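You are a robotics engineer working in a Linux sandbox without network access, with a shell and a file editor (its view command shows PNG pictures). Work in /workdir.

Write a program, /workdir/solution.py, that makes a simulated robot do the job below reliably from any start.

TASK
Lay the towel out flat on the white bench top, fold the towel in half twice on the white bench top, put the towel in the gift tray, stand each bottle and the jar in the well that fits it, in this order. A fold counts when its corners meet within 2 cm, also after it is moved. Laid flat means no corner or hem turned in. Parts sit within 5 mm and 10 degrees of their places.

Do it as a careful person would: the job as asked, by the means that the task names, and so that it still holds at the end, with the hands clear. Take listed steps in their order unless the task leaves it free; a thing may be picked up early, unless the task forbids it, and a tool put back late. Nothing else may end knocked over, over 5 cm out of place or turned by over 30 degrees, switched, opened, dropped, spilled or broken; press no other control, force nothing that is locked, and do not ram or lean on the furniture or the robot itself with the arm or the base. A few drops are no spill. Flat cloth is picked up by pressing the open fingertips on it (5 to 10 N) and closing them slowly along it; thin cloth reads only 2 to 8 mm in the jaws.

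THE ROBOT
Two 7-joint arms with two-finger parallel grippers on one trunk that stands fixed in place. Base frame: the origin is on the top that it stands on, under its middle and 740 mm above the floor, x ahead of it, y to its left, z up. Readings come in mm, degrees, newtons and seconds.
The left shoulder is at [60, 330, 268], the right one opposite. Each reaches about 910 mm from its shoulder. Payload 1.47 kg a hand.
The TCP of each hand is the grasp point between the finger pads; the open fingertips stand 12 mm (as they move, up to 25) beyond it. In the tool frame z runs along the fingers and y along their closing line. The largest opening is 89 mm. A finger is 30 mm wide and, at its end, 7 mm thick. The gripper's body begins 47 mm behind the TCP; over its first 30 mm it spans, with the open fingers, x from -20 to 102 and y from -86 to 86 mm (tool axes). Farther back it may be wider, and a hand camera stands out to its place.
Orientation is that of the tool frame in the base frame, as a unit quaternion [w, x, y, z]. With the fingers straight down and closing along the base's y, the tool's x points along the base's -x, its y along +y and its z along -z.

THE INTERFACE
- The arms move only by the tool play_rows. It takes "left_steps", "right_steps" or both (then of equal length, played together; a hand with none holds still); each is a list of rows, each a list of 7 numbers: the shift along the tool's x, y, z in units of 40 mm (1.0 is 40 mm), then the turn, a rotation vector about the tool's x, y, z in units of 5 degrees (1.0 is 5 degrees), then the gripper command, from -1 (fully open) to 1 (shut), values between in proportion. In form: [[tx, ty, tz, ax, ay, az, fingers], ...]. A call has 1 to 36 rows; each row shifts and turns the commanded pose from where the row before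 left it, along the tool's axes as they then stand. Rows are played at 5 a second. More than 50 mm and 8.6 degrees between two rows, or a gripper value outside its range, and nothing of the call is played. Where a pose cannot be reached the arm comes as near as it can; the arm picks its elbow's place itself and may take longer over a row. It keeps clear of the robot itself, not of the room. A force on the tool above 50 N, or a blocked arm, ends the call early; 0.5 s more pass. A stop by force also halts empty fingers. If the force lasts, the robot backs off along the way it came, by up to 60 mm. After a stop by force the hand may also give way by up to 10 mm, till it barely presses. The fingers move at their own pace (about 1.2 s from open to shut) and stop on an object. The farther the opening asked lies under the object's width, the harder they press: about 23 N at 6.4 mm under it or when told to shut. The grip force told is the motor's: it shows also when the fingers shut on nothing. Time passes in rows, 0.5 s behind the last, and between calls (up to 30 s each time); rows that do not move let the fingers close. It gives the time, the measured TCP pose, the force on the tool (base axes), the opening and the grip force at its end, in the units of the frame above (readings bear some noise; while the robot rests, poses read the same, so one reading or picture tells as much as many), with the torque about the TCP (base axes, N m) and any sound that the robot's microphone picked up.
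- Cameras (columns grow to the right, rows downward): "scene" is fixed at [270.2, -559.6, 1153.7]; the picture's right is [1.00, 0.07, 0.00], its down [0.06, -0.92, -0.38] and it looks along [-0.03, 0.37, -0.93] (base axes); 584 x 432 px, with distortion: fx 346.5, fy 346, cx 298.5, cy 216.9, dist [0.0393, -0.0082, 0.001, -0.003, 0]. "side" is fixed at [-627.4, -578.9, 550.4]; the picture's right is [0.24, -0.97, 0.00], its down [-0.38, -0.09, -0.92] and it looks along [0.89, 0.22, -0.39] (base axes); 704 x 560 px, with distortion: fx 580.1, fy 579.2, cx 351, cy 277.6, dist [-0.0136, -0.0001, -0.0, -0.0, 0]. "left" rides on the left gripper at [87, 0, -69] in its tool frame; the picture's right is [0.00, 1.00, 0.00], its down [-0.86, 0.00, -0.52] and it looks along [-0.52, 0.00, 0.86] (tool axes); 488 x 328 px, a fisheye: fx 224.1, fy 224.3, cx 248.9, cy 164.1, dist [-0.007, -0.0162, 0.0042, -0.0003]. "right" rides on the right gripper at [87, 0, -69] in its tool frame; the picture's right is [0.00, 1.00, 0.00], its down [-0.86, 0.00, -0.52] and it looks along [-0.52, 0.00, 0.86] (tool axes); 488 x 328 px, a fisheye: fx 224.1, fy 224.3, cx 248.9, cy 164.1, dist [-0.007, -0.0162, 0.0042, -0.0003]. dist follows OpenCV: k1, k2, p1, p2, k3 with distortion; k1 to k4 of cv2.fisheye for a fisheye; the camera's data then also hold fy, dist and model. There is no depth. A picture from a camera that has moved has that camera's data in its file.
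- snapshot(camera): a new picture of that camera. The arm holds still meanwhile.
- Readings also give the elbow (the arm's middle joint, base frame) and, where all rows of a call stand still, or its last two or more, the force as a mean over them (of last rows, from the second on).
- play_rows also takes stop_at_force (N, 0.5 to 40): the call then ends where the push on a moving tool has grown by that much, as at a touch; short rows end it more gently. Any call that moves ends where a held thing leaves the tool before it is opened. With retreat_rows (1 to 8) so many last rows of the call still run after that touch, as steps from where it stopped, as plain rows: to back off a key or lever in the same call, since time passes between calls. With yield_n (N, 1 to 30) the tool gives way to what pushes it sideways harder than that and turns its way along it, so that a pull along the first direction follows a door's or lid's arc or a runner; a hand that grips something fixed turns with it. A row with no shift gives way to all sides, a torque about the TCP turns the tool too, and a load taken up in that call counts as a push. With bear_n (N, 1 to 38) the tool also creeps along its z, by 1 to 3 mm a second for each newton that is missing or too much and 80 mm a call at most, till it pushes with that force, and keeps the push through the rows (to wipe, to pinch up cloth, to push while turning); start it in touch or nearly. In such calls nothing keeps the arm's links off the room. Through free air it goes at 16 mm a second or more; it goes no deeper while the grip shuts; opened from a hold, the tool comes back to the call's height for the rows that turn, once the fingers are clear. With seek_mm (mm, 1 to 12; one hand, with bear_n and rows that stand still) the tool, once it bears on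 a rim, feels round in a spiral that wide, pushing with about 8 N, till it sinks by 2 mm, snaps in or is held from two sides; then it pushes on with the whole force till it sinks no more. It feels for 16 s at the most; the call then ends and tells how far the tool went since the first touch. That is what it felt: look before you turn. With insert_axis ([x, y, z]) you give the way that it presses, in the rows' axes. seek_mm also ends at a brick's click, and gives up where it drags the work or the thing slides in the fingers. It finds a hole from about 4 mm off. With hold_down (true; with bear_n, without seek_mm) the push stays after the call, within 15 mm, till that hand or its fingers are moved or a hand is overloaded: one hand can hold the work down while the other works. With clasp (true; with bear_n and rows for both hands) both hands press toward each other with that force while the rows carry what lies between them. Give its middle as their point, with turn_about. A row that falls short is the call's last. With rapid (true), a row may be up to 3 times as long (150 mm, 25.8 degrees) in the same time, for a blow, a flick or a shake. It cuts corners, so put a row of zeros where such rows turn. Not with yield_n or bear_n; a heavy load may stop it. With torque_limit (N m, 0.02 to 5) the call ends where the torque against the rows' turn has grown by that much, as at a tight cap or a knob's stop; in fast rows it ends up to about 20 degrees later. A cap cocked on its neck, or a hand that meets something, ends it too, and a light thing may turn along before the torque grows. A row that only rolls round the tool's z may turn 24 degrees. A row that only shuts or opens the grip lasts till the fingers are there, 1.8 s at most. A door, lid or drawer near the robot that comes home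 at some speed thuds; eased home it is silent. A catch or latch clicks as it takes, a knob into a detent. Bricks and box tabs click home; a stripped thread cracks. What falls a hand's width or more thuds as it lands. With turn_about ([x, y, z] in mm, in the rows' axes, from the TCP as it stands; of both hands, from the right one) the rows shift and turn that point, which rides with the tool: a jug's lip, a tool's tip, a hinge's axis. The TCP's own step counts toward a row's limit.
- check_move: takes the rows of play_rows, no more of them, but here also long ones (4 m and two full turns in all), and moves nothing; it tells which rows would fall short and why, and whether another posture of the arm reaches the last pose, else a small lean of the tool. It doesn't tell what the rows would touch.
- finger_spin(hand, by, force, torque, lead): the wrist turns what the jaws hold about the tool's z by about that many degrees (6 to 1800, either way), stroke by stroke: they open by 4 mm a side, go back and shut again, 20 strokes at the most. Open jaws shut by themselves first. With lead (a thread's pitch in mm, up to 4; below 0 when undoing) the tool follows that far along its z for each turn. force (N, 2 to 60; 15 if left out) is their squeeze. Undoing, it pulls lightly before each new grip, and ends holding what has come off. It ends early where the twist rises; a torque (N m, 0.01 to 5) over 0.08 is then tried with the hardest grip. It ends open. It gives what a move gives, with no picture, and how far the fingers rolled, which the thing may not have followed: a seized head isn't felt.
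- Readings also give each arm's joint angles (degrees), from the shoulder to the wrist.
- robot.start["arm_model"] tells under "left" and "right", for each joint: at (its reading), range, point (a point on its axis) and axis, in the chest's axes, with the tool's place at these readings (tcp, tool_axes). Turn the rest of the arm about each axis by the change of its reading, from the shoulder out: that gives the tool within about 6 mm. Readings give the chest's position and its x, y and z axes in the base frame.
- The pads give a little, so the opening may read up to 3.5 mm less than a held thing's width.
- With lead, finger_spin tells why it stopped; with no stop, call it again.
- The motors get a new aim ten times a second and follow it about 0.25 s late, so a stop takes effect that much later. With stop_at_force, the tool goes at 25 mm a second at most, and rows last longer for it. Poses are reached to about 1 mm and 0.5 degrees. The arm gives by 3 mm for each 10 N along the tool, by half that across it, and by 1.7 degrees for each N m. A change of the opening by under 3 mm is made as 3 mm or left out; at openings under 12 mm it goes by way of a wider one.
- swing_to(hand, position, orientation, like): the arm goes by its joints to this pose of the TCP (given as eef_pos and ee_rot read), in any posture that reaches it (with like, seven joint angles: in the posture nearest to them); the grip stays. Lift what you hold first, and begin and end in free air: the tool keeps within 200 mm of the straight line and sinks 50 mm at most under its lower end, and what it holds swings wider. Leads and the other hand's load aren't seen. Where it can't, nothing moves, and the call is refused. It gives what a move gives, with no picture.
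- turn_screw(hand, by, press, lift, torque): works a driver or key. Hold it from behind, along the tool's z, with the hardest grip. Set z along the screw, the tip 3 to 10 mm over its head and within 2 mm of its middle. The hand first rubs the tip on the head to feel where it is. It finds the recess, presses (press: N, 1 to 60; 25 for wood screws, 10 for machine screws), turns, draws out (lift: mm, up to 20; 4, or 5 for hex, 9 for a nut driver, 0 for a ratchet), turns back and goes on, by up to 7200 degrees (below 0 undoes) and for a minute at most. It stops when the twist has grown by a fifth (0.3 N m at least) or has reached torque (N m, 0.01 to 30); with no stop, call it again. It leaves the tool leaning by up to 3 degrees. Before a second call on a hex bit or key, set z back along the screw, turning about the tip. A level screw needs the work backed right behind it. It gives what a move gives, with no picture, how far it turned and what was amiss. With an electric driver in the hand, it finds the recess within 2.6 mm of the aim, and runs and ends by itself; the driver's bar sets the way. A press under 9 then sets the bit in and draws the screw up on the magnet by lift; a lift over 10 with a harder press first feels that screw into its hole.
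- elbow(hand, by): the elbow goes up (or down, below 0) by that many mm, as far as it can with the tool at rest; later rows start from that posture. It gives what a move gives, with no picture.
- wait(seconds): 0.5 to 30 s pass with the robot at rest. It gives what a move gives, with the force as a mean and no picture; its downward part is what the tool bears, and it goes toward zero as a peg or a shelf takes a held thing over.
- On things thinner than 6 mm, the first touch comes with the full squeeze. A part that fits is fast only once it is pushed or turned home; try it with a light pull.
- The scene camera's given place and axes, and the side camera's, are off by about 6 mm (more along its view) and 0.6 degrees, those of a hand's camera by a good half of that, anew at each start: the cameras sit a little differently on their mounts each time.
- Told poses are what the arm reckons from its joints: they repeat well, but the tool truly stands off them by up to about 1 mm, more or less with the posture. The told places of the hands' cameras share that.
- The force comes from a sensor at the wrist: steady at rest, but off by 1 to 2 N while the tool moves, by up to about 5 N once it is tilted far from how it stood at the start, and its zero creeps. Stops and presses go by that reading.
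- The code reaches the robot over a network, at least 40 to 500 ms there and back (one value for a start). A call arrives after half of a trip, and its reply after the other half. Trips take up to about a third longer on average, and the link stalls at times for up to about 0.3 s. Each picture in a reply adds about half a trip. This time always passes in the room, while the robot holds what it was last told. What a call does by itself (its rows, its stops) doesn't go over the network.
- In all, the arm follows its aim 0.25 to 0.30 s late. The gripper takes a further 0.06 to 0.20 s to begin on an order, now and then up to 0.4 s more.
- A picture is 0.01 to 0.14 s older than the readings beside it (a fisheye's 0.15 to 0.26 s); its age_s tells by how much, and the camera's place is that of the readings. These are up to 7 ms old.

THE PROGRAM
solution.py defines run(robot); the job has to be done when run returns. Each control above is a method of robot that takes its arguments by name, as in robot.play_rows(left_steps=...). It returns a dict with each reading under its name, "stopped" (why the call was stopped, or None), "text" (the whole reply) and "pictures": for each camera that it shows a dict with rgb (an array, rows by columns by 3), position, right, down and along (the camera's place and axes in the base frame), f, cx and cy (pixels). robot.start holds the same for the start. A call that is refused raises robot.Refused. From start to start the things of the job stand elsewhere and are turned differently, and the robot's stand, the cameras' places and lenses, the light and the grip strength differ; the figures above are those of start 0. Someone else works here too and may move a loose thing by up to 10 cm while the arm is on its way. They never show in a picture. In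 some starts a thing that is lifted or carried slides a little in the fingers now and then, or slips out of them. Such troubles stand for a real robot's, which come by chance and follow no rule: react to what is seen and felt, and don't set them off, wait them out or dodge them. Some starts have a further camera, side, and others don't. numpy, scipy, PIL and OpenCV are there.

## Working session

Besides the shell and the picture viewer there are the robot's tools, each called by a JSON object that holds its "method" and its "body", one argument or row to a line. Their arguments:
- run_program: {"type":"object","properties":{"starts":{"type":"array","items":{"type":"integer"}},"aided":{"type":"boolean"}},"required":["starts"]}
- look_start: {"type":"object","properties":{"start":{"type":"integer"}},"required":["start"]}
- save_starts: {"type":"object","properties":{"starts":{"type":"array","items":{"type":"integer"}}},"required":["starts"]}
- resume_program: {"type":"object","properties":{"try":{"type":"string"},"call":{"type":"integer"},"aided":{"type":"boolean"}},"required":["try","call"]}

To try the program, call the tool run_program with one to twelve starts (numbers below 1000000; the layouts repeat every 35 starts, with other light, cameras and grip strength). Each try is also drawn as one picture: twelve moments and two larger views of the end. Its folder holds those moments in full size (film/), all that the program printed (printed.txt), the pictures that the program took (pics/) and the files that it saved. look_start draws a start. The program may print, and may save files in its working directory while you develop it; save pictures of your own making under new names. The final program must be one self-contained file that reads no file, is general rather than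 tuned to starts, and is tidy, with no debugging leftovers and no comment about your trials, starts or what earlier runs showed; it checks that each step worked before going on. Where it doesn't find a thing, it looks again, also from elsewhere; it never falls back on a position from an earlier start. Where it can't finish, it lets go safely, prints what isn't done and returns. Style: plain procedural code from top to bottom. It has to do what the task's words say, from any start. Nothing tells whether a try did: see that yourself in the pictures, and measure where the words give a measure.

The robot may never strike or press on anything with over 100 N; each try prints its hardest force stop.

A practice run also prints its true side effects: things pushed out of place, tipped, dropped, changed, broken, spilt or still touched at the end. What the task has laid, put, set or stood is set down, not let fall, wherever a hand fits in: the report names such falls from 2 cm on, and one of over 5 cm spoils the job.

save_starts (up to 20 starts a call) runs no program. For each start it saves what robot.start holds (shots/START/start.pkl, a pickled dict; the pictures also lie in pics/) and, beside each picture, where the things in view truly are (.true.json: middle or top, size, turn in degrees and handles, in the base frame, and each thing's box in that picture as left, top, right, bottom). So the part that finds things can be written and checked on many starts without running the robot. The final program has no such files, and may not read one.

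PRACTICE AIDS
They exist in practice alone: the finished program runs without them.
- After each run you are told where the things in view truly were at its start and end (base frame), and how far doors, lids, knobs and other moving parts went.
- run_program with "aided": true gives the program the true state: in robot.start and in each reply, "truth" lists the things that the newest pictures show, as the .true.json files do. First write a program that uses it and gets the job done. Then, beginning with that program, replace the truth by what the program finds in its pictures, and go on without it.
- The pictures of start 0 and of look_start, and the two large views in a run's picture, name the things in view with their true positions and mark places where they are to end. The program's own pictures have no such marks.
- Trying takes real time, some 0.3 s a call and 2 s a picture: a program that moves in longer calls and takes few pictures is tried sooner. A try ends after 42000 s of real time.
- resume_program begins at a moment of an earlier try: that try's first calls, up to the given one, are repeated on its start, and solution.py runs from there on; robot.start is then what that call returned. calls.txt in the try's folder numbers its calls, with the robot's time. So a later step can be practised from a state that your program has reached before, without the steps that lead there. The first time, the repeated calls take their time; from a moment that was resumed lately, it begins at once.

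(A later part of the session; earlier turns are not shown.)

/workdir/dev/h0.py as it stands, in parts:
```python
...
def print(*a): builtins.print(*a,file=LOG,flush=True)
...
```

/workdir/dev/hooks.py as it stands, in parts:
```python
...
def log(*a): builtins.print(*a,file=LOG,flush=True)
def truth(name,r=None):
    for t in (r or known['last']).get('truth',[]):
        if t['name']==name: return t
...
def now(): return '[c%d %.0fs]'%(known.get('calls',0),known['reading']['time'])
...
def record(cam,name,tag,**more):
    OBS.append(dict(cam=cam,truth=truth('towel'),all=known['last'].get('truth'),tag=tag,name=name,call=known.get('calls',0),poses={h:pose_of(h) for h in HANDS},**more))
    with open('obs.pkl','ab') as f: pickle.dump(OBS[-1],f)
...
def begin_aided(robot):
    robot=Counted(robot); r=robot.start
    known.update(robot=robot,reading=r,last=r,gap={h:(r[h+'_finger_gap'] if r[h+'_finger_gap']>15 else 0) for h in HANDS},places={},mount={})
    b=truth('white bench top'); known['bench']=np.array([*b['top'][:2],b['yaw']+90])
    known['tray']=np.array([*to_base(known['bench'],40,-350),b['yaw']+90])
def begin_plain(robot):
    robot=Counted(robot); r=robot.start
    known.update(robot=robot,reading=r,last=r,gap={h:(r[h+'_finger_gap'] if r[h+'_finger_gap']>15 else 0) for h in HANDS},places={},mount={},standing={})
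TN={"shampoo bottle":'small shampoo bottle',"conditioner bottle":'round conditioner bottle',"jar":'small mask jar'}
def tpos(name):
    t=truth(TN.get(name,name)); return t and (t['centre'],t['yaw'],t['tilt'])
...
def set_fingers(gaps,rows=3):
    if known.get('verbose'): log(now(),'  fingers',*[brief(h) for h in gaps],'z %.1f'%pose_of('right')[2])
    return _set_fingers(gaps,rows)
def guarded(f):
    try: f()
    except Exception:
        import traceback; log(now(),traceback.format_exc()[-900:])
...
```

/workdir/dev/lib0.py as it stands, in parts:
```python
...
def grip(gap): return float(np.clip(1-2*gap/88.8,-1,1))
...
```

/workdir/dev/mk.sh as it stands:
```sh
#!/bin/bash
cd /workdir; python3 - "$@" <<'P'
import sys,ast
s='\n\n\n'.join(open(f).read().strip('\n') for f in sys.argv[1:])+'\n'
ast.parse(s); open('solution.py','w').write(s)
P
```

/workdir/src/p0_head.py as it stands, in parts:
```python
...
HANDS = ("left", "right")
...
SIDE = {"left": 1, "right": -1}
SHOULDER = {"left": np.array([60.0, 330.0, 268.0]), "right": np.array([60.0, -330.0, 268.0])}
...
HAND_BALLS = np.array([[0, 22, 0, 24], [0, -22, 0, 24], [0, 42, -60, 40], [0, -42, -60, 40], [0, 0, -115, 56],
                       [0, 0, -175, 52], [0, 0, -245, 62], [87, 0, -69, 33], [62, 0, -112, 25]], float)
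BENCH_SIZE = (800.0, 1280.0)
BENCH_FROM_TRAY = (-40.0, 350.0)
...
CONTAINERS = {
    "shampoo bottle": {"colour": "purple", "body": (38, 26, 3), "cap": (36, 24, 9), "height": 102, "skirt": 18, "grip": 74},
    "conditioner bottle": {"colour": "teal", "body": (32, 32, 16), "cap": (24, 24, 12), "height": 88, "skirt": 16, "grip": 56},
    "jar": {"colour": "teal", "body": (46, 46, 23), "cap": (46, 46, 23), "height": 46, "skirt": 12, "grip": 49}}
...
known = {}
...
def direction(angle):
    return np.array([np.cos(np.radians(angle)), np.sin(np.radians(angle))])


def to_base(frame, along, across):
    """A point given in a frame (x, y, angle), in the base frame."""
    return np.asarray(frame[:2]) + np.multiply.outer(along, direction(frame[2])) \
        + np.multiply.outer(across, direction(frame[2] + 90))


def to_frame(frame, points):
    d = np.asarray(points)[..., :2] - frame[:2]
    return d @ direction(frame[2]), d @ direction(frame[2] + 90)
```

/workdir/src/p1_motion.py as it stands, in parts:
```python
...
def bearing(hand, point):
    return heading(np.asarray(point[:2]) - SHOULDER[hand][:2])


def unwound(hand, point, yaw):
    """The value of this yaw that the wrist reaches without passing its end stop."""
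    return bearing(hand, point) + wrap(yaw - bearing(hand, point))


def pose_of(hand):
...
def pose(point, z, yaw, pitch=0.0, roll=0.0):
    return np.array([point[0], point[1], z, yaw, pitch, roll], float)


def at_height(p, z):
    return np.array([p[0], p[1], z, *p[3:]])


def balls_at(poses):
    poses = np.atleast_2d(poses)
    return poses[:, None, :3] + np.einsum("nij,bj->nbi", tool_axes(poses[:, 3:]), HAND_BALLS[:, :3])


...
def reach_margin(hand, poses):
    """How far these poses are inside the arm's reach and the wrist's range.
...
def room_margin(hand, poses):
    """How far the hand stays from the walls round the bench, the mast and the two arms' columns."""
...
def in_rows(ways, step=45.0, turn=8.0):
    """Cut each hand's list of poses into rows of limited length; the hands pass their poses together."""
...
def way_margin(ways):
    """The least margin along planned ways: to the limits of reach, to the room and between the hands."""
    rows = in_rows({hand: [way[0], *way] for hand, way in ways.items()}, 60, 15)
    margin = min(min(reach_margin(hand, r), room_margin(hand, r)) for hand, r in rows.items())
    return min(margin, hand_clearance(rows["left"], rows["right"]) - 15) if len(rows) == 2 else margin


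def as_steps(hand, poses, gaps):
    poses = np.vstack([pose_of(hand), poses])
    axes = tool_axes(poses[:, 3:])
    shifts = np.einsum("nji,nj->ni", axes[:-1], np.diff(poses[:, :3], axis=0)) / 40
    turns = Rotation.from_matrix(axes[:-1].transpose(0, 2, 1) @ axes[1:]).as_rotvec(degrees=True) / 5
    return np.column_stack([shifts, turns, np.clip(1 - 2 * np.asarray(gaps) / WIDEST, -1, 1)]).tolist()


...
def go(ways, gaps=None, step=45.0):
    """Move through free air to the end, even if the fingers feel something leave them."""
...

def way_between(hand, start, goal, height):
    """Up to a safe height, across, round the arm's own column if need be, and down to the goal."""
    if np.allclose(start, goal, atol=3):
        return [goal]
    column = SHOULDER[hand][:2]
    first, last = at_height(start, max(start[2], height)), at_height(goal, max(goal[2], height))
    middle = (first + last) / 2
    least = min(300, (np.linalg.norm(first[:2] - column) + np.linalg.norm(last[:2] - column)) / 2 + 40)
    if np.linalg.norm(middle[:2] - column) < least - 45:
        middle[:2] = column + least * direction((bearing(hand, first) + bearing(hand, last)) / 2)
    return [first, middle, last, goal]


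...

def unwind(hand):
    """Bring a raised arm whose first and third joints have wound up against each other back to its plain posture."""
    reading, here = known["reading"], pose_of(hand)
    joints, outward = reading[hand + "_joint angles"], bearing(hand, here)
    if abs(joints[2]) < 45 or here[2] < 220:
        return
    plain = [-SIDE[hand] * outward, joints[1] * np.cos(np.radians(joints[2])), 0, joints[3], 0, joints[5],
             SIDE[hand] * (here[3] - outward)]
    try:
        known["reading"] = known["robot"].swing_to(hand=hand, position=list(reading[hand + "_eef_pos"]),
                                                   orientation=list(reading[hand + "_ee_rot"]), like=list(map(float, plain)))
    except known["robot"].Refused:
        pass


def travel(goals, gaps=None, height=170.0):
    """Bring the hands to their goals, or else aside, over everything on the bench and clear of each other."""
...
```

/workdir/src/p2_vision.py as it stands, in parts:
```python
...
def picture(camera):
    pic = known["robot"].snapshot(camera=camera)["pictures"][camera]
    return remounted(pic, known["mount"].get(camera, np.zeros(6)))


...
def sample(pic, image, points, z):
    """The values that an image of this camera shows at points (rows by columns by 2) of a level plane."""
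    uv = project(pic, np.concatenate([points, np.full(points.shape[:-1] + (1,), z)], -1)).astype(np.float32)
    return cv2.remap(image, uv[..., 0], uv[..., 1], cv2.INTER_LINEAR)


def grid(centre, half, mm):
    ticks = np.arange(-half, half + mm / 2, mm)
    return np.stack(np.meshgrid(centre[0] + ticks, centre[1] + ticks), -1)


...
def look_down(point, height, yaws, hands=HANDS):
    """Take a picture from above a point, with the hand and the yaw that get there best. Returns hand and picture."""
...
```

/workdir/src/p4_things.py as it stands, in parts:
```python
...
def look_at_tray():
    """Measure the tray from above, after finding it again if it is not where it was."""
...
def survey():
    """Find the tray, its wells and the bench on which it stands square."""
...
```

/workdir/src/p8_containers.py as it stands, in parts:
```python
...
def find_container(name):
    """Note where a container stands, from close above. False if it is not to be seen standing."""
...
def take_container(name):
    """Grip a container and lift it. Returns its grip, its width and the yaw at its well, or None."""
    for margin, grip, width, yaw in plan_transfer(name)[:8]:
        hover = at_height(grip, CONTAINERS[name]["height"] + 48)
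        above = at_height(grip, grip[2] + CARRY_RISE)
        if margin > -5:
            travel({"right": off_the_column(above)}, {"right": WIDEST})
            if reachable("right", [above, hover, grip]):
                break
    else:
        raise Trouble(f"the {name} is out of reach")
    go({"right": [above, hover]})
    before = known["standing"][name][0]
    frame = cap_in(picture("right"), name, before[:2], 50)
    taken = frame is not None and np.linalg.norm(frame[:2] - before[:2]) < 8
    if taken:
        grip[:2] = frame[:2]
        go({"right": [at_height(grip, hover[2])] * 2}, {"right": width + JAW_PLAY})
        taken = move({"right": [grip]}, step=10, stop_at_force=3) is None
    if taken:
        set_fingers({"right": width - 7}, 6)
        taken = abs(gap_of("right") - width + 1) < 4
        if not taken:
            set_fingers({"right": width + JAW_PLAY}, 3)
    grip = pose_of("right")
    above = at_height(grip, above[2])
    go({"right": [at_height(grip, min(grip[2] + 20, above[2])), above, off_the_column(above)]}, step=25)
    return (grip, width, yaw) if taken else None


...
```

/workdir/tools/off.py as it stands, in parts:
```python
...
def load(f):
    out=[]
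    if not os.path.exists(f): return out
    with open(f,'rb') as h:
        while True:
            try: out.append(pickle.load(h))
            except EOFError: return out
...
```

View /workdir/runs/078_start44/film.png

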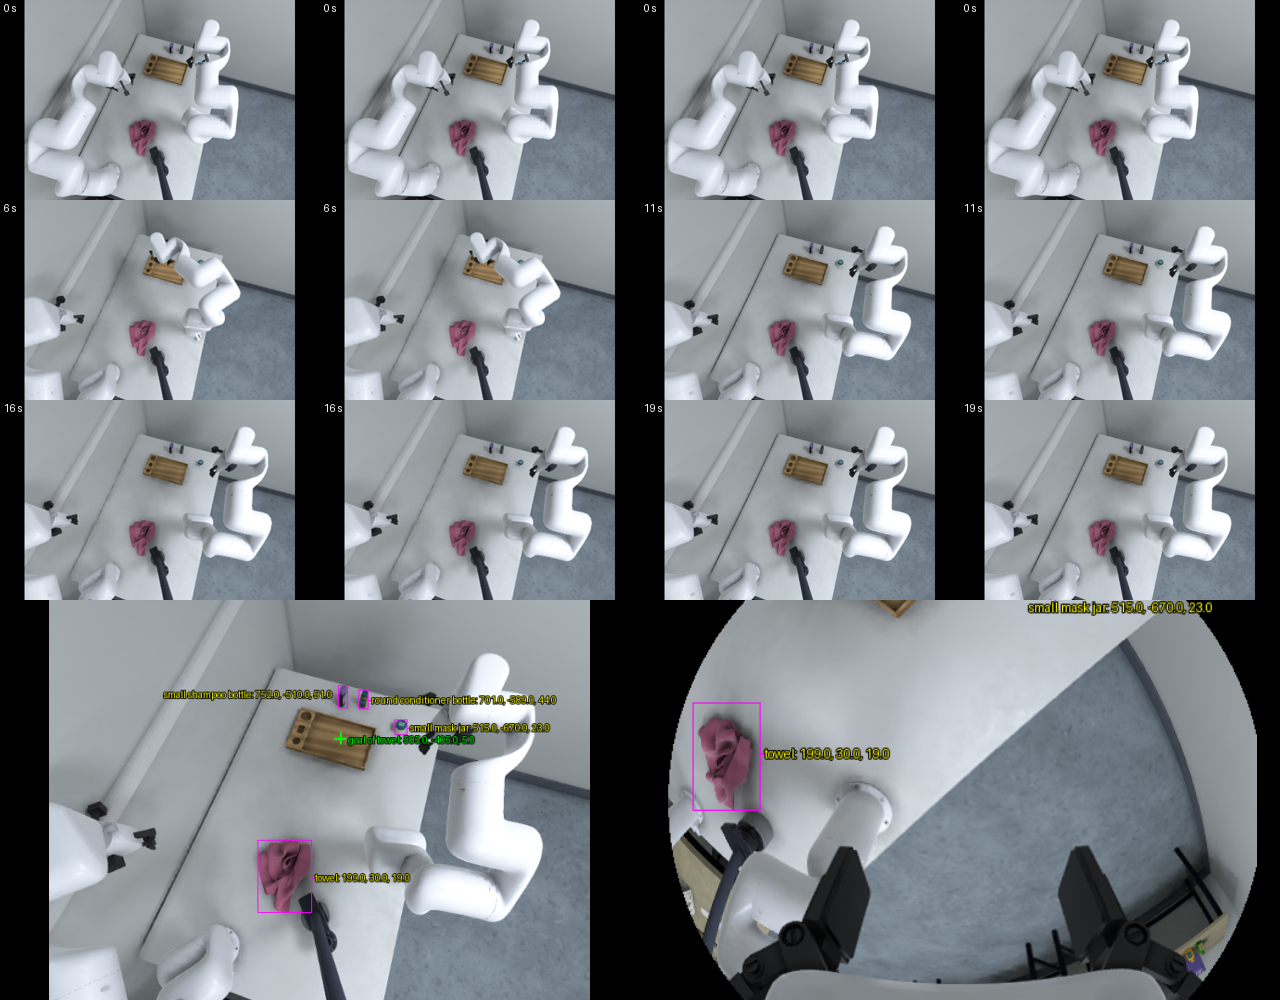

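```bash
cd /workdir; for s in 41 48 56 51; do echo == $s; cut -c1-200 runs/078_start$s/log.txt | tail -n +4; done
```

```text
== 41
[c19 30s] tray [360.0, -199.8, 0.1] ([360.0, -200.0, 13.0], -90.0, 0)
[c22 35s] look jar [54.9, -175.5, -0.0] ([55.0, -176.0, 23.0], 53.0, 0)
[c25 40s] look conditioner bottle [555.2, -404.3, -0.1] ([555.0, -405.0, 44.0], -63.0, 0)
[c28 44s] look shampoo bottle [310.2, -353.3, 32.7] ([310.0, -354.0, 51.0], 33.0, 0)
[c30 46s] look shampoo bottle [310.0, -353.0, 32.5] ([310.0, -354.0, 51.0], 33.0, 0)
[c38 62s] take shampoo bottle ([309.9, -351.9, 74.6, 32.5, 0.1, -0.1], 26, 90.1) r [319, -352, 194, 33] gap 25.2/18N F[0, 0, -1]
[c40 64s] well shampoo bottle [499.6, -193.4, 90.1] [500.1, -193.9, 90.1] ([501.0, -249.0, 171.0], 91.0, 1)
[c47 78s] look shampoo bottle [500.8, -194.7, 92.2] ([501.0, -195.0, 56.0], 91.0, 0)
[c49 80s] look conditioner bottle [555.5, -404.4, -0.1] ([555.0, -405.0, 44.0], -63.0, 0)
[c57 98s] take conditioner bottle ([555.0, -403.9, 55.9, -15.1, -0.0, 0.0], 32, 90.1) r [555, -404, 175, -15] gap 31.3/14N F[0, 0, -1]
[c59 102s] well conditioner bottle [499.7, -133.8, 90.1] [500.0, -133.9, 90.1] ([500.0, -191.0, 165.0], 42.0, 0)
[c66 116s] look conditioner bottle [498.4, -133.1, 0.1] ([499.0, -134.0, 49.0], 42.0, 0)
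[c68 121s] look jar [55.0, -175.7, -0.1] ([55.0, -176.0, 23.0], 53.0, 0)
[c76 138s] take jar ([56.0, -175.5, 55.2, 45.3, -24.1, 0.3], 46, 270.1) r [269, -176, 175, 45] gap 45.6/19N F[0, 0, -1]
[c78 143s] well jar [500.5, -263.9, 90.1] [500.0, -263.7, 90.1] ([500.0, -267.0, 143.0], -82.0, 0)
[c85 156s] look jar [501.6, -263.3, 0.0] ([502.0, -264.0, 28.0], -82.0, 0)
[c88 162s] clear_hands
== 48
[c19 26s] tray [359.7, -150.4, 0.1] ([360.0, -150.0, 13.0], -90.0, 0)
[c22 28s] look jar [310.1, -336.7, -0.0] ([310.0, -337.0, 23.0], 162.0, 0)
[c27 33s] look conditioner bottle [383.1, -334.5, -0.2] ([383.0, -334.0, 44.0], 79.0, 0)
[c32 37s] look shampoo bottle [460.9, -299.7, 39.9] ([461.0, -300.0, 51.0], -140.0, 0)
[c34 38s] look shampoo bottle [460.4, -299.8, 39.9] ([461.0, -300.0, 51.0], -140.0, 0)
[c42 54s] take shampoo bottle ([462.6, -299.1, 73.5, 39.7, 0.2, 0.3], 26, 90.1) r [463, -298, 195, 40] gap 25.2/20N F[0, 0, -1]
[c44 56s] well shampoo bottle [499.7, -144.4, 90.1] [500.5, -144.0, 90.1] ([501.0, -200.0, 170.0], -89.0, 0)
[c51 68s] look shampoo bottle [499.6, -146.1, 91.3] ([500.0, -146.0, 56.0], -89.0, 0)
[c53 70s] look conditioner bottle [382.3, -334.0, -0.0] ([383.0, -334.0, 44.0], 79.0, 0)
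[c61 84s] take conditioner bottle ([382.7, -334.0, 57.3, -0.5, 0.1, 0.0], 32, 90.1) r [383, -335, 176, 0] gap 30.8/19N F[0, 0, -1]
[c63 88s] well conditioner bottle [500.0, -85.3, 90.1] [500.2, -84.2, 90.1] ([499.0, -139.0, 164.0], 170.0, 0)
[c70 99s] look conditioner bottle [500.1, -85.7, -0.1] ([500.0, -86.0, 49.0], 170.0, 0)
[c72 102s] look jar [310.0, -336.9, 0.0] ([310.0, -337.0, 23.0], 162.0, 0)
   STOP [c80 117s] stopped in row 6 (right hand): the held thing left the tool; the commanded pose is now the measured one
[c81 120s] take jar ([310.5, -336.5, 49.2, 0.0, -0.0, 0.3], 46, 270.1) r [320, -336, 168, 0] gap 39.3/0N F[0, 0, 0]
[c83 124s] well jar [499.8, -215.1, 90.1] [500.2, -213.6, 90.1] ([313.0, -371.0, 23.0], 164.0, 0)
[c85 126s] look jar [313.7, -370.5, 0.0] ([313.0, -371.0, 23.0], 164.0, 0)
[c93 138s] take jar ([313.2, -371.1, 49.1, -15.2, 0.3, 0.0], 46, 270.1) r [317, -371, 170, -15] gap 46.1/19N F[1, 0, 0]
[c95 142s] well jar [499.6, -215.7, 90.1] [500.2, -213.6, 90.1] ([500.0, -155.0, 142.0], 90.0, 0)
[c102 153s] look jar [498.7, -215.7, 0.0] ([499.0, -215.0, 28.0], 89.0, 0)
[c105 158s] clear_hands
== 56
[c20 35s] tray [259.9, -499.2, -0.0] ([260.0, -500.0, 13.0], -90.0, 0)
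[c23 39s] look jar [274.3, -708.9, -0.0] ([274.0, -709.0, 23.0], -32.0, 0)
[c26 41s] look conditioner bottle [352.4, -740.1, -0.0] ([352.0, -741.0, 44.0], 94.0, 0)
[c29 46s] look shampoo bottle [6.9, -562.2, 12.7] ([8.0, -563.0, 51.0], 13.0, 0)
[c31 48s] look shampoo bottle [7.4, -562.2, 13.1] ([8.0, -563.0, 51.0], 13.0, 0)
[c39 67s] take shampoo bottle ([5.3, -562.5, 74.0, -167.3, 0.3, 0.2], 26, 270.0) r [177, -562, 194, -167] gap 25.2/17N F[0, 0, -1]
[c41 70s] well shampoo bottle [399.5, -493.3, 90.0] [399.8, -493.9, 90.0] ([400.0, -437.0, 172.0], 90.0, 0)
[c48 82s] look shampoo bottle [399.6, -491.7, 91.2] ([400.0, -492.0, 56.0], 90.0, 0)
[c50 85s] look conditioner bottle [352.4, -739.7, 0.0] ([352.0, -741.0, 44.0], 94.0, 0)
[c58 100s] take conditioner bottle ([352.3, -741.5, 56.1, -59.7, 0.2, -0.4], 32, 90.0) r [352, -741, 176, -60] gap 30.9/16N F[0, 0, 0]
[c60 105s] well conditioner bottle [400.0, -433.0, 90.0] [399.9, -434.1, 90.0] ([400.0, -493.0, 165.0], -116.0, 0)
[c67 118s] look conditioner bottle [400.3, -433.6, -0.0] ([400.0, -434.0, 49.0], -116.0, 0)
[c69 121s] look jar [274.2, -708.7, 0.0] ([274.0, -709.0, 23.0], -32.0, 0)
   STOP [c77 135s] stopped in row 6 (right hand): the held thing left the tool; the commanded pose is now the measured one
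[c78 138s] take jar ([272.8, -709.3, 49.6, -60.0, 0.1, -0.5], 46, 270.0) r [272, -710, 169, -60] gap 38.4/0N F[0, 0, 0]
[c80 141s] well jar [400.0, -562.3, 90.0] [399.7, -563.7, 90.0] ([286.0, -723.0, 23.0], -32.0, 0)
[c82 143s] look jar [285.6, -722.3, -0.0] ([286.0, -723.0, 23.0], -32.0, 0)
[c90 156s] take jar ([284.6, -723.1, 49.4, -59.7, -0.1, 0.1], 46, 270.0) r [285, -723, 170, -60] gap 45.6/21N F[0, 0, 0]
[c92 159s] well jar [399.7, -562.6, 90.0] [399.7, -563.7, 90.0] ([401.0, -507.0, 141.0], -63.0, 0)
[c99 171s] look jar [399.8, -562.7, -0.1] ([400.0, -563.0, 28.0], -63.0, 0)
[c102 177s] clear_hands
== 51
[c19 32s] tray [359.9, -599.7, 0.3] ([360.0, -600.0, 13.0], -90.0, 0)
[c22 35s] look jar [90.8, -711.8, -0.0] ([90.0, -712.0, 23.0], -76.0, 0)
[c25 39s] look conditioner bottle [473.1, -797.0, 0.0] ([473.0, -796.0, 44.0], 88.0, 0)
[c28 42s] look shampoo bottle [265.4, -814.3, 72.3] ([266.0, -814.0, 51.0], 71.0, 0)
[c30 44s] look shampoo bottle [265.5, -814.1, 71.5] ([266.0, -814.0, 51.0], 71.0, 0)
[c38 57s] take shampoo bottle ([265.7, -815.5, 74.5, -108.3, -0.2, -0.1], 26, 270.3) r [266, -814, 194, -108] gap 25.2/24N F[0, 0, -1]
[c40 60s] well shampoo bottle [500.1, -593.9, 90.3] [499.3, -593.4, 90.3] ([500.0, -539.0, 171.0], 89.0, 0)
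[c47 72s] look shampoo bottle [500.7, -592.3, 90.3] ([501.0, -592.0, 56.0], 90.0, 0)
[c49 74s] look conditioner bottle [473.4, -796.2, -0.0] ([473.0, -796.0, 44.0], 88.0, 0)
[c57 88s] take conditioner bottle ([474.4, -797.2, 56.2, -45.2, 0.3, -0.0], 32, 90.3) r [474, -797, 176, -45] gap 30.8/16N F[0, -1, -1]
[c59 93s] well conditioner bottle [499.3, -534.2, 90.3] [498.9, -533.8, 90.3] ([499.0, -592.0, 165.0], -137.0, 0)
[c67 122s] look conditioner bottle [501.7, -537.2, -0.2] ([502.0, -537.0, 49.0], -137.0, 0)
[c69 126s] look jar [90.6, -711.7, -0.0] ([90.0, -712.0, 23.0], -76.0, 0)
[c77 141s] take jar ([90.3, -711.7, 48.9, -90.0, -0.2, -0.1], 46, 270.3) r [91, -711, 169, -90] gap 46.1/24N F[0, 0, -1]
[c79 144s] well jar [498.6, -666.0, 90.3] [499.6, -662.7, 90.3] ([500.0, -606.0, 141.0], -76.0, 0)
[c86 156s] look jar [498.2, -666.6, 0.1] ([499.0, -666.0, 28.0], -76.0, 0)
[c89 162s] clear_hands
```

```bash
cd /workdir && cat > /tmp/var.py <<'E'
import re
def job():
    travel({"right":pose((360,-330),250,0)})
    unwind('right')
    for b in (0,60):
      for z in (55,80):
        log('bearing',b,'z',z)
        for off in (-150,-120,-90,-60,-30,0,30,60,90,120,150):
            out=[]
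            for pitch in (33,15,0,-12,-24,-33,-45):
                if pitch>0 and abs(off)<90 or pitch<0 and abs(off)>90: out.append('      -      '); continue
                rs=np.arange(270,60,-8)
                rows=np.array([pose(SHOULDER['right'][:2]+320*direction(b),180,b+off,pitch)]+[pose(SHOULDER['right'][:2]+r*direction(b),z,b+off,pitch) for r in rs])
                pre=in_rows({'right':[pose_of('right'),rows[0]]},200,40)['right']
                allr=np.vstack([pre,rows[1:]])
                t=known['robot'].check_move(right_steps=as_steps('right',allr,np.full(len(allr),48.)))['text']
                m=re.search(r'row (\d+): ([^;]*)',t)
                first=int(m.group(1))-len(pre)-1 if m else None
                mine=[r for r,p in zip(rs,rows[1:]) if way_margin({'right':[p]})>0]
                out.append('%4s %s /%4s '%(rs[max(first-1,0)] if m else 'all',m.group(2).split()[-1][:3] if m else '   ',min(mine) if mine else None))
            log('%5d'%off,*out)
def run(robot):
    begin_aided(robot); guarded(job)
E
dev/mk.sh src/p*.py dev/hooks.py /tmp/var.py
```

```text
(no output)
```

{"method": "run_program", "body": {
  "starts": [0],
  "aided": true
}}

```text
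start 0: the program ran to its end; ended at 31 s after 205 calls; force stops 0; side effects: none; picture: runs/079_start0/film.png
truly, at the start (base frame, mm): towel middle [308.0, 243.0, 20.0], its own corners [[318.0, 175.0, 3.0], [400.0, 269.0, 3.0], [168.0, 341.0, 4.0], [311.0, 125.0, 27.0]], 32% lying open; white bench top top [320.0, -50.0, 0.0], turned -90.0 degrees; tray top [328.0, -400.0, 5.0], turned -90.0 degrees; round conditioner bottle middle [222.0, -576.0, 44.0], turned -48.0 degrees; small shampoo bottle middle [58.0, -514.0, 51.0], turned -62.0 degrees; small mask jar middle [341.0, -605.0, 23.0], turned -178.0 degrees
truly, at the end (base frame, mm): towel middle [308.0, 243.0, 20.0], its own corners [[318.0, 175.0, 3.0], [400.0, 269.0, 3.0], [168.0, 341.0, 4.0], [311.0, 125.0, 27.0]], 32% lying open; white bench top top [320.0, -50.0, 0.0], turned -90.0 degrees; tray top [328.0, -400.0, 5.0], turned -90.0 degrees; round conditioner bottle middle [222.0, -576.0, 44.0], turned -48.0 degrees; small shampoo bottle middle [58.0, -514.0, 51.0], turned -62.0 degrees; small mask jar middle [341.0, -605.0, 23.0], turned -178.0 degrees; gift tray middle [360.0, -400.0, 13.0], turned -90.0 degrees
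```

```bash
cd /workdir; cat runs/079_start0/log.txt; python3 - <<'E'
import json,glob,numpy as np
for s in range(35):
    T={}
    for f in glob.glob(f'shots/{s}/pics/*.true.json'):
        d=json.load(open(f)); d=d if isinstance(d,list) else d.get('things',d)
        for t in d: T[t['name']]=t
    o=[]
    for n in ('small shampoo bottle','round conditioner bottle','small mask jar'):
        if n in T:
            c=np.array(T[n]['centre'][:2])-[60,-330]; r=np.hypot(*c)
            if r<230 or r>680: o.append('%s r%.0f b%.0f yaw%.0f'%(n.split()[1],r,np.degrees(np.arctan2(c[1],c[0])),T[n]['yaw']))
    if o: print(s,o)
E
```

```text
bearing 0 z 55
 -150  118 bod / 142   150 bod / 166   190 sho / 206        -             -             -             -      
 -120  142 bod / 126   142 bod / 166   166 sho / 206        -             -             -             -      
  -90  158 bod / 158   158 bod / 198   174 sho / 206   166 sho / 206   158 bod / 182   158 bod / 158   158 bod / 142 
  -60       -             -        166 sho / 206   142 bod / 174   142 bod / 134   142 bod / 118   142 bod / 110 
  -30       -             -        166 sho / 206   118 sho / 158   118 bod / 110   118 bod / 102   118 bod / 102 
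    0       -             -        174 sho / 206   110 sho / 150    94 bod / 102    86 bod /  94    94 bod /  94 
   30       -             -        166 sho / 206   118 bod / 158   118 bod / 110   118 bod / 102   118 bod / 102 
   60       -             -        166 sho / 206   142 bod / 174   142 bod / 134   142 bod / 118   142 bod / 110 
   90  158 bod / 158   158 sho / 198   166 sho / 206   166 bod / 206   158 bod / 182   166 bod / 158   158 bod / 142 
  120  142 bod / 126   142 bod / 166   166 sho / 206        -             -             -             -      
  150  118 bod / 142   142 bod / 166   166 sho / 206        -             -             -             -      
bearing 0 z 80
 -150  126 bod / 142   142 bod / 166   182 sho / 198        -             -             -             -      
 -120  142 bod / 126   142 bod / 158   150 sho / 198        -             -             -             -      
  -90  150 bod / 158   158 bod / 190   166 bod / 198   158 bod / 198   166 bod / 174   158 bod / 158   150 bod / 142 
  -60       -             -        150 sho / 198   134 bod / 166   142 bod / 134   142 bod / 126   142 bod / 110 
  -30       -             -        150 sho / 198   118 bod / 150   118 bod / 110   118 bod / 102   118 bod / 102 
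    0       -             -        150 sho / 198   102 bod / 142    86 bod /  94    86 bod /  94    94 bod /  94 
   30       -             -        150 sho / 198   118 bod / 150   118 bod / 110   118 bod / 102   118 bod / 102 
   60       -             -        150 sho / 198   134 bod / 166   142 bod / 134   142 bod / 126   142 bod / 110 
   90  158 bod / 158   158 bod / 190   166 bod / 198   158 bod / 198   158 bod / 174   150 bod / 158   142 bod / 142 
  120  142 bod / 126   150 bod / 158   150 sho / 198        -             -             -             -      
  150  118 bod / 142   142 bod / 166   150 sho / 198        -             -             -             -      
bearing 60 z 55
 -150  118 bod / 142   142 bod / 166   190 sho / 206        -             -             -             -      
 -120  134 bod /None   134 sho / 166   166 sho / 206        -             -             -             -      
  -90  142 bod /None   150 sho / 198   174 sho / 206   166 sho / 206   150 bod / 182   150 bod / 158   150 bod / 142 
  -60       -             -        166 sho / 206   134 sho / 174   134 bod / 134   134 bod / 118   134 bod / 110 
  -30       -             -        166 sho / 206   118 sho / 158   118 bod / 110   118 bod / 102   118 bod / 102 
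    0       -             -        174 sho / 206   110 sho / 150    94 bod / 102   102 bod /  94    94 bod /  94 
   30       -             -        166 sho / 206   110 sho / 158   102 bod / 110   102 bod / 102   102 bod / 134 
   60       -             -        166 sho / 206   126 sho / 174   126 bod / 134   126 bod /None   126 bod /None 
   90  150 bod / 158   158 sho / 198   174 sho / 206   158 sho / 206   150 bod / 182   142 bod /None   142 bod /None 
  120  134 bod / 126   134 bod / 166   166 sho / 206        -             -             -             -      
  150  118 bod / 142   134 sho / 166   166 sho / 206        -             -             -             -      
bearing 60 z 80
 -150  118 bod / 142   142 bod / 166   182 sho / 198        -             -             -             -      
 -120  134 bod /None   126 sho / 158   150 sho / 198        -             -             -             -      
  -90  150 bod /None   150 bod / 190   150 sho / 198   150 sho / 198   150 bod / 174   158 bod / 158   142 bod / 142 
  -60       -             -        150 sho / 198   134 bod / 166   134 bod / 134   134 bod / 126   134 bod / 110 
  -30       -             -        150 sho / 198   118 bod / 150   118 bod / 110   118 bod / 102   118 bod / 102 
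    0       -             -        150 sho / 198   102 bod / 142    94 bod /  94    94 bod /  94    94 bod /  94 
   30       -             -        150 sho / 198   110 bod / 150   102 bod / 110   102 bod / 102   102 bod / 134 
   60       -             -        150 sho / 198   126 bod / 166   126 bod / 134   142 bod /None   126 bod /None 
   90  150 bod / 158   150 bod / 190   150 sho / 198   150 bod / 198   150 bod / 174   142 bod /None   142 bod /None 
  120  134 bod / 126   134 bod / 158   150 sho / 198        -             -             -             -      
  150  118 bod / 142   134 bod / 166   150 sho / 198        -             -             -             -      
0 ['shampoo r184 b-91 yaw-62']
1 ['mask r189 b-88 yaw73']
3 ['mask r214 b-86 yaw83']
4 ['mask r106 b78 yaw-134']
5 ['mask r223 b-17 yaw118']
6 ['mask r154 b92 yaw53']
7 ['shampoo r208 b-47 yaw133']
8 ['conditioner r158 b-10 yaw-5']
9 ['shampoo r715 b-15 yaw-60', 'conditioner r691 b-22 yaw-147']
10 ['mask r163 b-30 yaw-58']
11 ['shampoo r190 b-56 yaw-117']
14 ['conditioner r152 b-87 yaw81']
15 ['mask r202 b-27 yaw106']
17 ['mask r176 b-27 yaw-122']
19 ['shampoo r229 b-6 yaw-13', 'mask r132 b-26 yaw-160']
22 ['conditioner r165 b-23 yaw12']
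24 ['mask r186 b-61 yaw-165']
25 ['shampoo r110 b5 yaw59', 'conditioner r175 b11 yaw-92']
29 ['shampoo r214 b-81 yaw91']
30 ['mask r152 b-62 yaw-71']
```

```bash
cd /workdir && python3 - <<'E'
import re
s=open('src/p1_motion.py').read()
old=s[s.index('def way_between'):s.index('def unwind')]
new='''def off_the_wall(p):
    """A pose, moved toward the bench's front if the hand would be too near to the wall behind it."""
    if "bench" not in known:
        return p
    excess = (to_frame(known["bench"], balls_at(p))[0] + HAND_BALLS[:, 3]).max() - BENCH_SIZE[0] / 2
    return pose(p[:2] - max(excess, 0) * direction(known["bench"][2]), *p[2:])


def way_between(hand, start, goal, height):
    """Up to a safe height, across, clear of the arm's own column and of the wall, and down to the goal."""
    if np.allclose(start, goal, atol=3):
        return [goal]
    column = SHOULDER[hand][:2]
    first, last = at_height(start, max(start[2], height)), at_height(goal, max(goal[2], height))
    middle = (first + last) / 2
    least = min(300, (np.linalg.norm(first[:2] - column) + np.linalg.norm(last[:2] - column)) / 2 + 40)
    if np.linalg.norm(middle[:2] - column) < least - 45:
        middle[:2] = column + least * direction((bearing(hand, first) + bearing(hand, last)) / 2)
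    straight = [*np.linspace(first, middle, 5)[1:], *np.linspace(middle, last, 5)[1:-1]]
    bent = [off_the_wall(p) for p in straight]
    return [first, *([middle] if np.allclose(straight, bent) else bent), last, goal]


def parked(hand):
    """A pose as far out to the hand's own side as the walls allow."""
    poses = [pose(SHOULDER[hand][:2] + radius * direction(turn * SIDE[hand]), 380, yaw * SIDE[hand])
             for turn, radius, yaw in ((45, 290, 0), (20, 260, -20), (0, 215, -75), (-25, 230, -75))]
    return max(poses, key=lambda p: min(room_margin(hand, p), 15))


'''
open('src/p1_motion.py','w').write(s.replace(old,new))
s=open('src/p8_containers.py').read()
s=s.replace('''        grip[:2] = frame[:2]
''','')
open('src/p8_containers.py','w').write(s)
E
cat > /tmp/t.py <<'E'
import glob
exec(''.join(open(f).read() for f in sorted(glob.glob('/workdir/src/p*.py'))))
for tray in ([607,-382,45],[537,-311,45],[260,-500,0],[360,-600,0],[360,-150,0],[310,-550,0]):
    known['tray']=np.array(tray,float); known['bench']=np.array([*to_base(known['tray'],*BENCH_FROM_TRAY),tray[2]])
    print(tray,[(np.round(parked(h)).tolist(),round(room_margin(h,parked(h))),round(reach_margin(h,parked(h)))) for h in HANDS])
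E
python3 /tmp/t.py
cat > /tmp/var.py <<'E'
def job():
    survey(); look_at_tray()
    for name in list(CONTAINERS)[::-1]: find_container(name)
    for k,name in enumerate(CONTAINERS):
        if not find_container(name): continue
        try: held=take_container(name)
        except Trouble: continue
        if not held: continue
        p=pose_of('right'); q=pose(to_base(known['tray'],-40,260+70*k) if name!='jar' else to_base(known['tray'],-30,0),p[2],0)
        q[3]=unwound('right',q,p[3]); travel({'right':q},height=p[2])
        q2=q+[0,0,0,0,25 if name!='jar' else 50,0]; go({'right':[q2]}); set_fingers({'right':70},2)
        known['reading']=known['robot'].wait(seconds=2); known['standing'].pop(name)
        travel({}); cam=picture('scene'); record(cam,'scene','fall'); t=truth(TN[name]); log(now(),name,t)
        if t is None: continue
        for h in (430,260):
            pic=look_down(np.array(t['centre'][:2]),h,[0,60,-60],['right'])[1]; record(pic,'right','fall',what=name); log(now(),tpos(name))
def run(robot):
    begin_plain(robot); guarded(job)
E
dev/mk.sh src/p*.py dev/hooks.py /tmp/var.py
```

```text
[607, -382, 45] [([268.0, 233.0, 380.0, -75.0, 0.0, 0.0], 85, 90), ([265.0, -535.0, 380.0, 0.0, 0.0, 0.0], 147, 105)]
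[537, -311, 45] [([275.0, 330.0, 380.0, -75.0, 0.0, 0.0], 16, 75), ([265.0, -535.0, 380.0, 0.0, 0.0, 0.0], 147, 105)]
[260, -500, 0] [([265.0, 535.0, 380.0, 0.0, 0.0, 0.0], 23, 105), ([265.0, -535.0, 380.0, 0.0, 0.0, 0.0], 147, 105)]
[360, -600, 0] [([304.0, 419.0, 380.0, -20.0, 0.0, 0.0], 42, 105), ([265.0, -535.0, 380.0, 0.0, 0.0, 0.0], 147, 105)]
[360, -150, 0] [([265.0, 535.0, 380.0, 0.0, 0.0, 0.0], 147, 105), ([304.0, -419.0, 380.0, 20.0, 0.0, 0.0], 92, 105)]
[310, -550, 0] [([304.0, 419.0, 380.0, -20.0, 0.0, 0.0], 92, 105), ([265.0, -535.0, 380.0, 0.0, 0.0, 0.0], 147, 105)]
```

{"method": "run_program", "body": {
  "starts": [44,69,48,43,36],
  "aided": true
}}

```text
start 44: the program ran to its end; ended at 191 s after 121 calls; force stops 0; side effects: gt shampoo was dropped, not set down; gt mask was dropped, not set down; picture: runs/080_start44/film.png
truly, at the start (base frame, mm): towel middle [199.0, 30.0, 19.0], its own corners [[236.0, -47.0, 3.0], [250.0, 94.0, 3.0], [53.0, 80.0, 4.0], [234.0, -90.0, 17.0]], 29% lying open; white bench top top [332.0, -163.0, 0.0], turned -45.0 degrees; tray top [585.0, -405.0, 5.0], turned -45.0 degrees; round conditioner bottle middle [701.0, -589.0, 44.0], turned -147.0 degrees; small shampoo bottle middle [752.0, -510.0, 51.0], turned -60.0 degrees; small mask jar middle [515.0, -670.0, 23.0], turned 40.0 degrees; gift tray middle [608.0, -382.0, 13.0], turned -45.0 degrees
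truly, at the end (base frame, mm): towel middle [199.0, 30.0, 19.0], its own corners [[236.0, -47.0, 3.0], [250.0, 94.0, 3.0], [53.0, 80.0, 4.0], [234.0, -90.0, 17.0]], 29% lying open; white bench top top [332.0, -163.0, 0.0], turned -45.0 degrees; tray top [585.0, -405.0, 5.0], turned -45.0 degrees; round conditioner bottle middle [418.0, -168.0, 16.0], turned -78.0 degrees; small shampoo bottle middle [451.0, -320.0, 19.0], turned -154.0 degrees; small mask jar middle [579.0, -350.0, 28.0], turned 20.0 degrees; gift tray middle [608.0, -382.0, 13.0], turned -45.0 degrees

start 69: the program ran to its end; ended at 114 s after 75 calls; force stops 0; side effects: gt mask was dropped, not set down; gt conditioner was dropped, not set down; picture: runs/080_start69/film.png
truly, at the start (base frame, mm): towel middle [137.0, 114.0, 20.0], its own corners [[198.0, 91.0, 3.0], [144.0, 203.0, 4.0], [-9.0, 67.0, 3.0], [240.0, 44.0, 23.0]], 27% lying open; white bench top top [262.0, -92.0, 0.0], turned -45.0 degrees; tray top [515.0, -334.0, 5.0], turned -45.0 degrees; round conditioner bottle middle [623.0, -504.0, 44.0], turned 139.0 degrees; small shampoo bottle middle [737.0, -365.0, 51.0], turned -10.0 degrees; small mask jar middle [381.0, -573.0, 23.0], turned -168.0 degrees; gift tray middle [537.0, -311.0, 13.0], turned -45.0 degrees
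truly, at the end (base frame, mm): towel middle [137.0, 114.0, 20.0], its own corners [[198.0, 91.0, 3.0], [144.0, 203.0, 4.0], [-9.0, 67.0, 3.0], [240.0, 44.0, 23.0]], 27% lying open; white bench top top [262.0, -92.0, 0.0], turned -45.0 degrees; tray top [515.0, -334.0, 5.0], turned -45.0 degrees; round conditioner bottle middle [242.0, -98.0, 16.0], turned 76.0 degrees; small shampoo bottle middle [737.0, -365.0, 51.0], turned -10.0 degrees; small mask jar middle [602.0, -346.0, 28.0], turned 38.0 degrees; gift tray middle [537.0, -311.0, 13.0], turned -45.0 degrees

start 48: the program ran to its end; ended at 119 s after 77 calls; force stops 0; side effects: none; picture: runs/080_start48/film.png
truly, at the start (base frame, mm): towel middle [316.0, 502.0, 22.0], its own corners [[312.0, 445.0, 3.0], [397.0, 529.0, 3.0], [220.0, 607.0, 3.0], [284.0, 377.0, 14.0]], 30% lying open; white bench top top [320.0, 200.0, 0.0], turned -90.0 degrees; tray top [328.0, -150.0, 5.0], turned -90.0 degrees; round conditioner bottle middle [383.0, -334.0, 44.0], turned 79.0 degrees; small shampoo bottle middle [461.0, -300.0, 51.0], turned -140.0 degrees; small mask jar middle [310.0, -337.0, 23.0], turned 162.0 degrees; gift tray middle [360.0, -150.0, 13.0], turned -90.0 degrees
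truly, at the end (base frame, mm): towel middle [316.0, 502.0, 22.0], its own corners [[312.0, 445.0, 3.0], [397.0, 529.0, 3.0], [220.0, 607.0, 3.0], [284.0, 377.0, 14.0]], 30% lying open; white bench top top [320.0, 200.0, 0.0], turned -90.0 degrees; tray top [328.0, -150.0, 5.0], turned -90.0 degrees; round conditioner bottle middle [276.0, 177.0, 16.0], turned 90.0 degrees; small shampoo bottle middle [264.0, 58.0, 19.0], turned 125.0 degrees; small mask jar middle [396.0, -371.0, 23.0], turned 163.0 degrees; gift tray middle [360.0, -150.0, 13.0], turned -90.0 degrees

start 43: the program ran to its end; ended at 154 s after 90 calls; force stops 0; side effects: gt conditioner was dropped, not set down; gt mask was dropped, not set down; picture: runs/080_start43/film.png
truly, at the start (base frame, mm): towel middle [360.0, 309.0, 20.0], its own corners [[383.0, 256.0, 3.0], [437.0, 364.0, 3.0], [189.0, 365.0, 4.0], [379.0, 187.0, 10.0]], 33% lying open; white bench top top [320.0, 150.0, 0.0], turned -90.0 degrees; tray top [328.0, -200.0, 5.0], turned -90.0 degrees; round conditioner bottle middle [216.0, -357.0, 44.0], turned -5.0 degrees; small shampoo bottle middle [426.0, -423.0, 51.0], turned -136.0 degrees; small mask jar middle [330.0, -387.0, 23.0], turned -105.0 degrees; gift tray middle [360.0, -200.0, 13.0], turned -90.0 degrees
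truly, at the end (base frame, mm): towel middle [360.0, 309.0, 20.0], its own corners [[383.0, 256.0, 3.0], [437.0, 364.0, 3.0], [189.0, 365.0, 4.0], [379.0, 187.0, 10.0]], 33% lying open; white bench top top [320.0, 150.0, 0.0], turned -90.0 degrees; tray top [328.0, -200.0, 5.0], turned -90.0 degrees; round conditioner bottle middle [273.0, 135.0, 16.0], turned -103.0 degrees; small shampoo bottle middle [264.0, -2.0, 19.0], turned 128.0 degrees; small mask jar middle [360.0, -208.0, 28.0], turned -104.0 degrees; gift tray middle [360.0, -200.0, 13.0], turned -90.0 degrees

start 36: the program ran to its end; ended at 159 s after 90 calls; force stops 0; side effects: gt conditioner was dropped, not set down; gt shampoo was dropped, not set down; gt mask was dropped, not set down; picture: runs/080_start36/film.png
truly, at the start (base frame, mm): towel middle [343.0, 206.0, 21.0], its own corners [[339.0, 125.0, 3.0], [431.0, 224.0, 3.0], [228.0, 314.0, 3.0], [323.0, 92.0, 18.0]], 30% lying open; white bench top top [320.0, -50.0, 0.0], turned -90.0 degrees; tray top [328.0, -400.0, 5.0], turned -90.0 degrees; round conditioner bottle middle [441.0, -579.0, 44.0], turned -88.0 degrees; small shampoo bottle middle [271.0, -600.0, 51.0], turned 162.0 degrees; small mask jar middle [68.0, -519.0, 23.0], turned 73.0 degrees
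truly, at the end (base frame, mm): towel middle [343.0, 206.0, 21.0], its own corners [[339.0, 125.0, 3.0], [431.0, 224.0, 3.0], [228.0, 314.0, 3.0], [323.0, 92.0, 18.0]], 30% lying open; white bench top top [320.0, -50.0, 0.0], turned -90.0 degrees; tray top [328.0, -400.0, 5.0], turned -90.0 degrees; round conditioner bottle middle [287.0, -45.0, 16.0], turned -119.0 degrees; small shampoo bottle middle [261.0, -115.0, 19.0], turned -103.0 degrees; small mask jar middle [277.0, -444.0, 28.0], turned 124.0 degrees; gift tray middle [360.0, -400.0, 13.0], turned -90.0 degrees
```

```bash
cd /workdir; for s in 44 69 48 43 36; do echo == $s; grep -E "STOP|SHORT|NOT|Trace|Trouble|take|'name'|MOVED" runs/080_start$s/log.txt | cut -c1-260; done; cat > /tmp/fv.py <<'E'
import sys
sys.path.insert(0,'/workdir/tools')
from obsview import *
TN={"shampoo bottle":'small shampoo bottle',"conditioner bottle":'round conditioner bottle',"jar":'small mask jar'}
tiles=[]
for d in sys.argv[1:]:
  for k,o in enumerate(load(d+'/obs.pkl')):
    if o['tag']!='fall' or 'what' not in o or o['cam']['position'][2]>300: continue
    t=[t for t in o['all'] if t['name']==TN[o['what']]]
    if not t: continue
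    c=t[0]['centre']; im=sample(o['cam'],o['cam']['rgb'],grid(c,80,0.65),c[2])[:240,:240]
    tiles.append(im)
while len(tiles)%5: tiles.append(np.zeros_like(tiles[0]))
cv2.imwrite('/workdir/view/a.png',np.vstack([np.hstack(tiles[i:i+5]) for i in range(0,len(tiles),5)])[...,::-1])
E
python3 /tmp/fv.py runs/080_*
```

```text
== 44
[c70 105s] take shampoo bottle ([752.9, -510.1, 77.5, -58.4, 12.1, -0.2], 26, 315.5) r [752, -510, 198, -58] gap 25.2/18N F[-1, 0, 0]
[c76 118s] shampoo bottle {'name': 'small shampoo bottle', 'centre': [451.0, -320.0, 19.0], 'size': [38.0, 26.0, 102.0], 'yaw': -154.0, 'tilt': 90, 'foot_top_z': [-2.0, 39.0]}
[c90 138s] take conditioner bottle ([700.4, -589.2, 58.8, -14.9, 11.6, -0.2], 32, 315.5) r [700, -590, 180, -15] gap 31.2/16N F[0, 0, 0]
[c96 150s] conditioner bottle {'name': 'round conditioner bottle', 'centre': [418.0, -168.0, 16.0], 'size': [32.0, 32.0, 88.0], 'yaw': -78.0, 'tilt': 90, 'foot_top_z': [-3.0, 35.0]}
[c110 170s] take jar ([516.0, -669.3, 52.8, -30.0, -11.6, -0.1], 46, 135.5) r [516, -670, 173, -30] gap 46.0/17N F[0, 1, -1]
[c116 183s] jar {'name': 'small mask jar', 'centre': [579.0, -350.0, 28.0], 'size': [46.0, 46.0, 46.0], 'yaw': 20.0, 'tilt': 90, 'foot_top_z': [-1.0, 57.0]}
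== 69
[c35 48s] take shampoo bottle None r [737, -366, 189, -9] gap 88.8/0N F[0, 0, 0]
[c45 63s] take conditioner bottle ([622.8, -504.2, 56.4, -15.1, -0.1, 0.1], 32, 315.1) r [622, -504, 176, -15] gap 30.8/16N F[0, 0, -1]
[c51 76s] conditioner bottle {'name': 'round conditioner bottle', 'centre': [242.0, -98.0, 16.0], 'size': [32.0, 32.0, 88.0], 'yaw': 76.0, 'tilt': 90, 'foot_top_z': [-6.0, 37.0]}
[c65 97s] take jar ([379.3, -573.3, 48.6, -30.2, 0.2, -0.2], 46, 330.1) r [380, -574, 169, -30] gap 46.0/17N F[0, 0, 0]
[c71 109s] jar {'name': 'small mask jar', 'centre': [602.0, -346.0, 28.0], 'size': [46.0, 46.0, 46.0], 'yaw': 38.0, 'tilt': 90, 'foot_top_z': [-3.0, 59.0]}
== 48
[c40 54s] take shampoo bottle ([460.2, -300.8, 73.4, 39.6, 0.2, -0.1], 26, 90.1) r [461, -300, 194, 40] gap 25.2/20N F[0, 0, -1]
[c46 67s] shampoo bottle {'name': 'small shampoo bottle', 'centre': [264.0, 58.0, 19.0], 'size': [38.0, 26.0, 102.0], 'yaw': 125.0, 'tilt': 90, 'foot_top_z': [-2.0, 39.0]}
[c60 88s] take conditioner bottle ([382.8, -334.9, 55.3, 0.1, 0.3, 0.2], 32, 270.1) r [382, -335, 176, 0] gap 30.8/19N F[0, 0, -1]
[c66 102s] conditioner bottle {'name': 'round conditioner bottle', 'centre': [276.0, 177.0, 16.0], 'size': [32.0, 32.0, 88.0], 'yaw': 90.0, 'tilt': 90, 'foot_top_z': [-3.0, 34.0]}
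[c77 119s] take jar None r [320, -337, 169, 0] gap 88.7/0N F[0, 0, 0]
== 43
[c40 58s] take shampoo bottle ([424.1, -423.3, 73.9, 44.4, 0.0, -0.3], 26, 89.9) r [425, -423, 194, 44] gap 25.1/24N F[0, 0, 0]
[c46 71s] shampoo bottle {'name': 'small shampoo bottle', 'centre': [264.0, -2.0, 19.0], 'size': [38.0, 26.0, 102.0], 'yaw': 128.0, 'tilt': 90, 'foot_top_z': [-2.0, 39.0]}
[c60 98s] take conditioner bottle ([214.8, -356.6, 59.2, -15.1, -12.3, 0.1], 32, 269.9) r [319, -357, 179, -15] gap 30.7/22N F[0, 0, -1]
[c66 112s] conditioner bottle {'name': 'round conditioner bottle', 'centre': [273.0, 135.0, 16.0], 'size': [32.0, 32.0, 88.0], 'yaw': -103.0, 'tilt': 90, 'foot_top_z': [-2.0, 34.0]}
[c80 136s] take jar ([328.8, -387.6, 48.9, -15.2, -0.1, 0.1], 46, 269.9) r [329, -387, 169, -15] gap 45.9/23N F[0, 0, -1]
[c86 148s] jar {'name': 'small mask jar', 'centre': [360.0, -208.0, 28.0], 'size': [46.0, 46.0, 46.0], 'yaw': -104.0, 'tilt': 0, 'foot_top_z': [5.0, 51.0]}
== 36
[c40 63s] take shampoo bottle ([271.4, -599.4, 73.5, -17.2, 0.0, -0.2], 26, 270.0) r [271, -600, 194, -17] gap 25.2/20N F[0, 0, -1]
[c46 76s] shampoo bottle {'name': 'small shampoo bottle', 'centre': [261.0, -115.0, 19.0], 'size': [38.0, 26.0, 102.0], 'yaw': -103.0, 'tilt': 90, 'foot_top_z': [-2.0, 39.0]}
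[c60 100s] take conditioner bottle ([441.2, -576.8, 56.3, -30.0, 0.0, -0.1], 32, 270.0) r [441, -577, 176, -30] gap 31.1/16N F[0, 0, 0]
[c66 114s] conditioner bottle {'name': 'round conditioner bottle', 'centre': [287.0, -45.0, 16.0], 'size': [32.0, 32.0, 88.0], 'yaw': -119.0, 'tilt': 90, 'foot_top_z': [-7.0, 39.0]}
[c80 142s] take jar ([68.2, -517.6, 52.1, -90.0, -12.0, 0.0], 46, 270.0) r [240, -517, 171, -90] gap 45.9/22N F[0, 0, 0]
[c86 154s] jar {'name': 'small mask jar', 'centre': [277.0, -444.0, 28.0], 'size': [46.0, 46.0, 46.0], 'yaw': 124.0, 'tilt': 90, 'foot_top_z': [-4.0, 60.0]}
```

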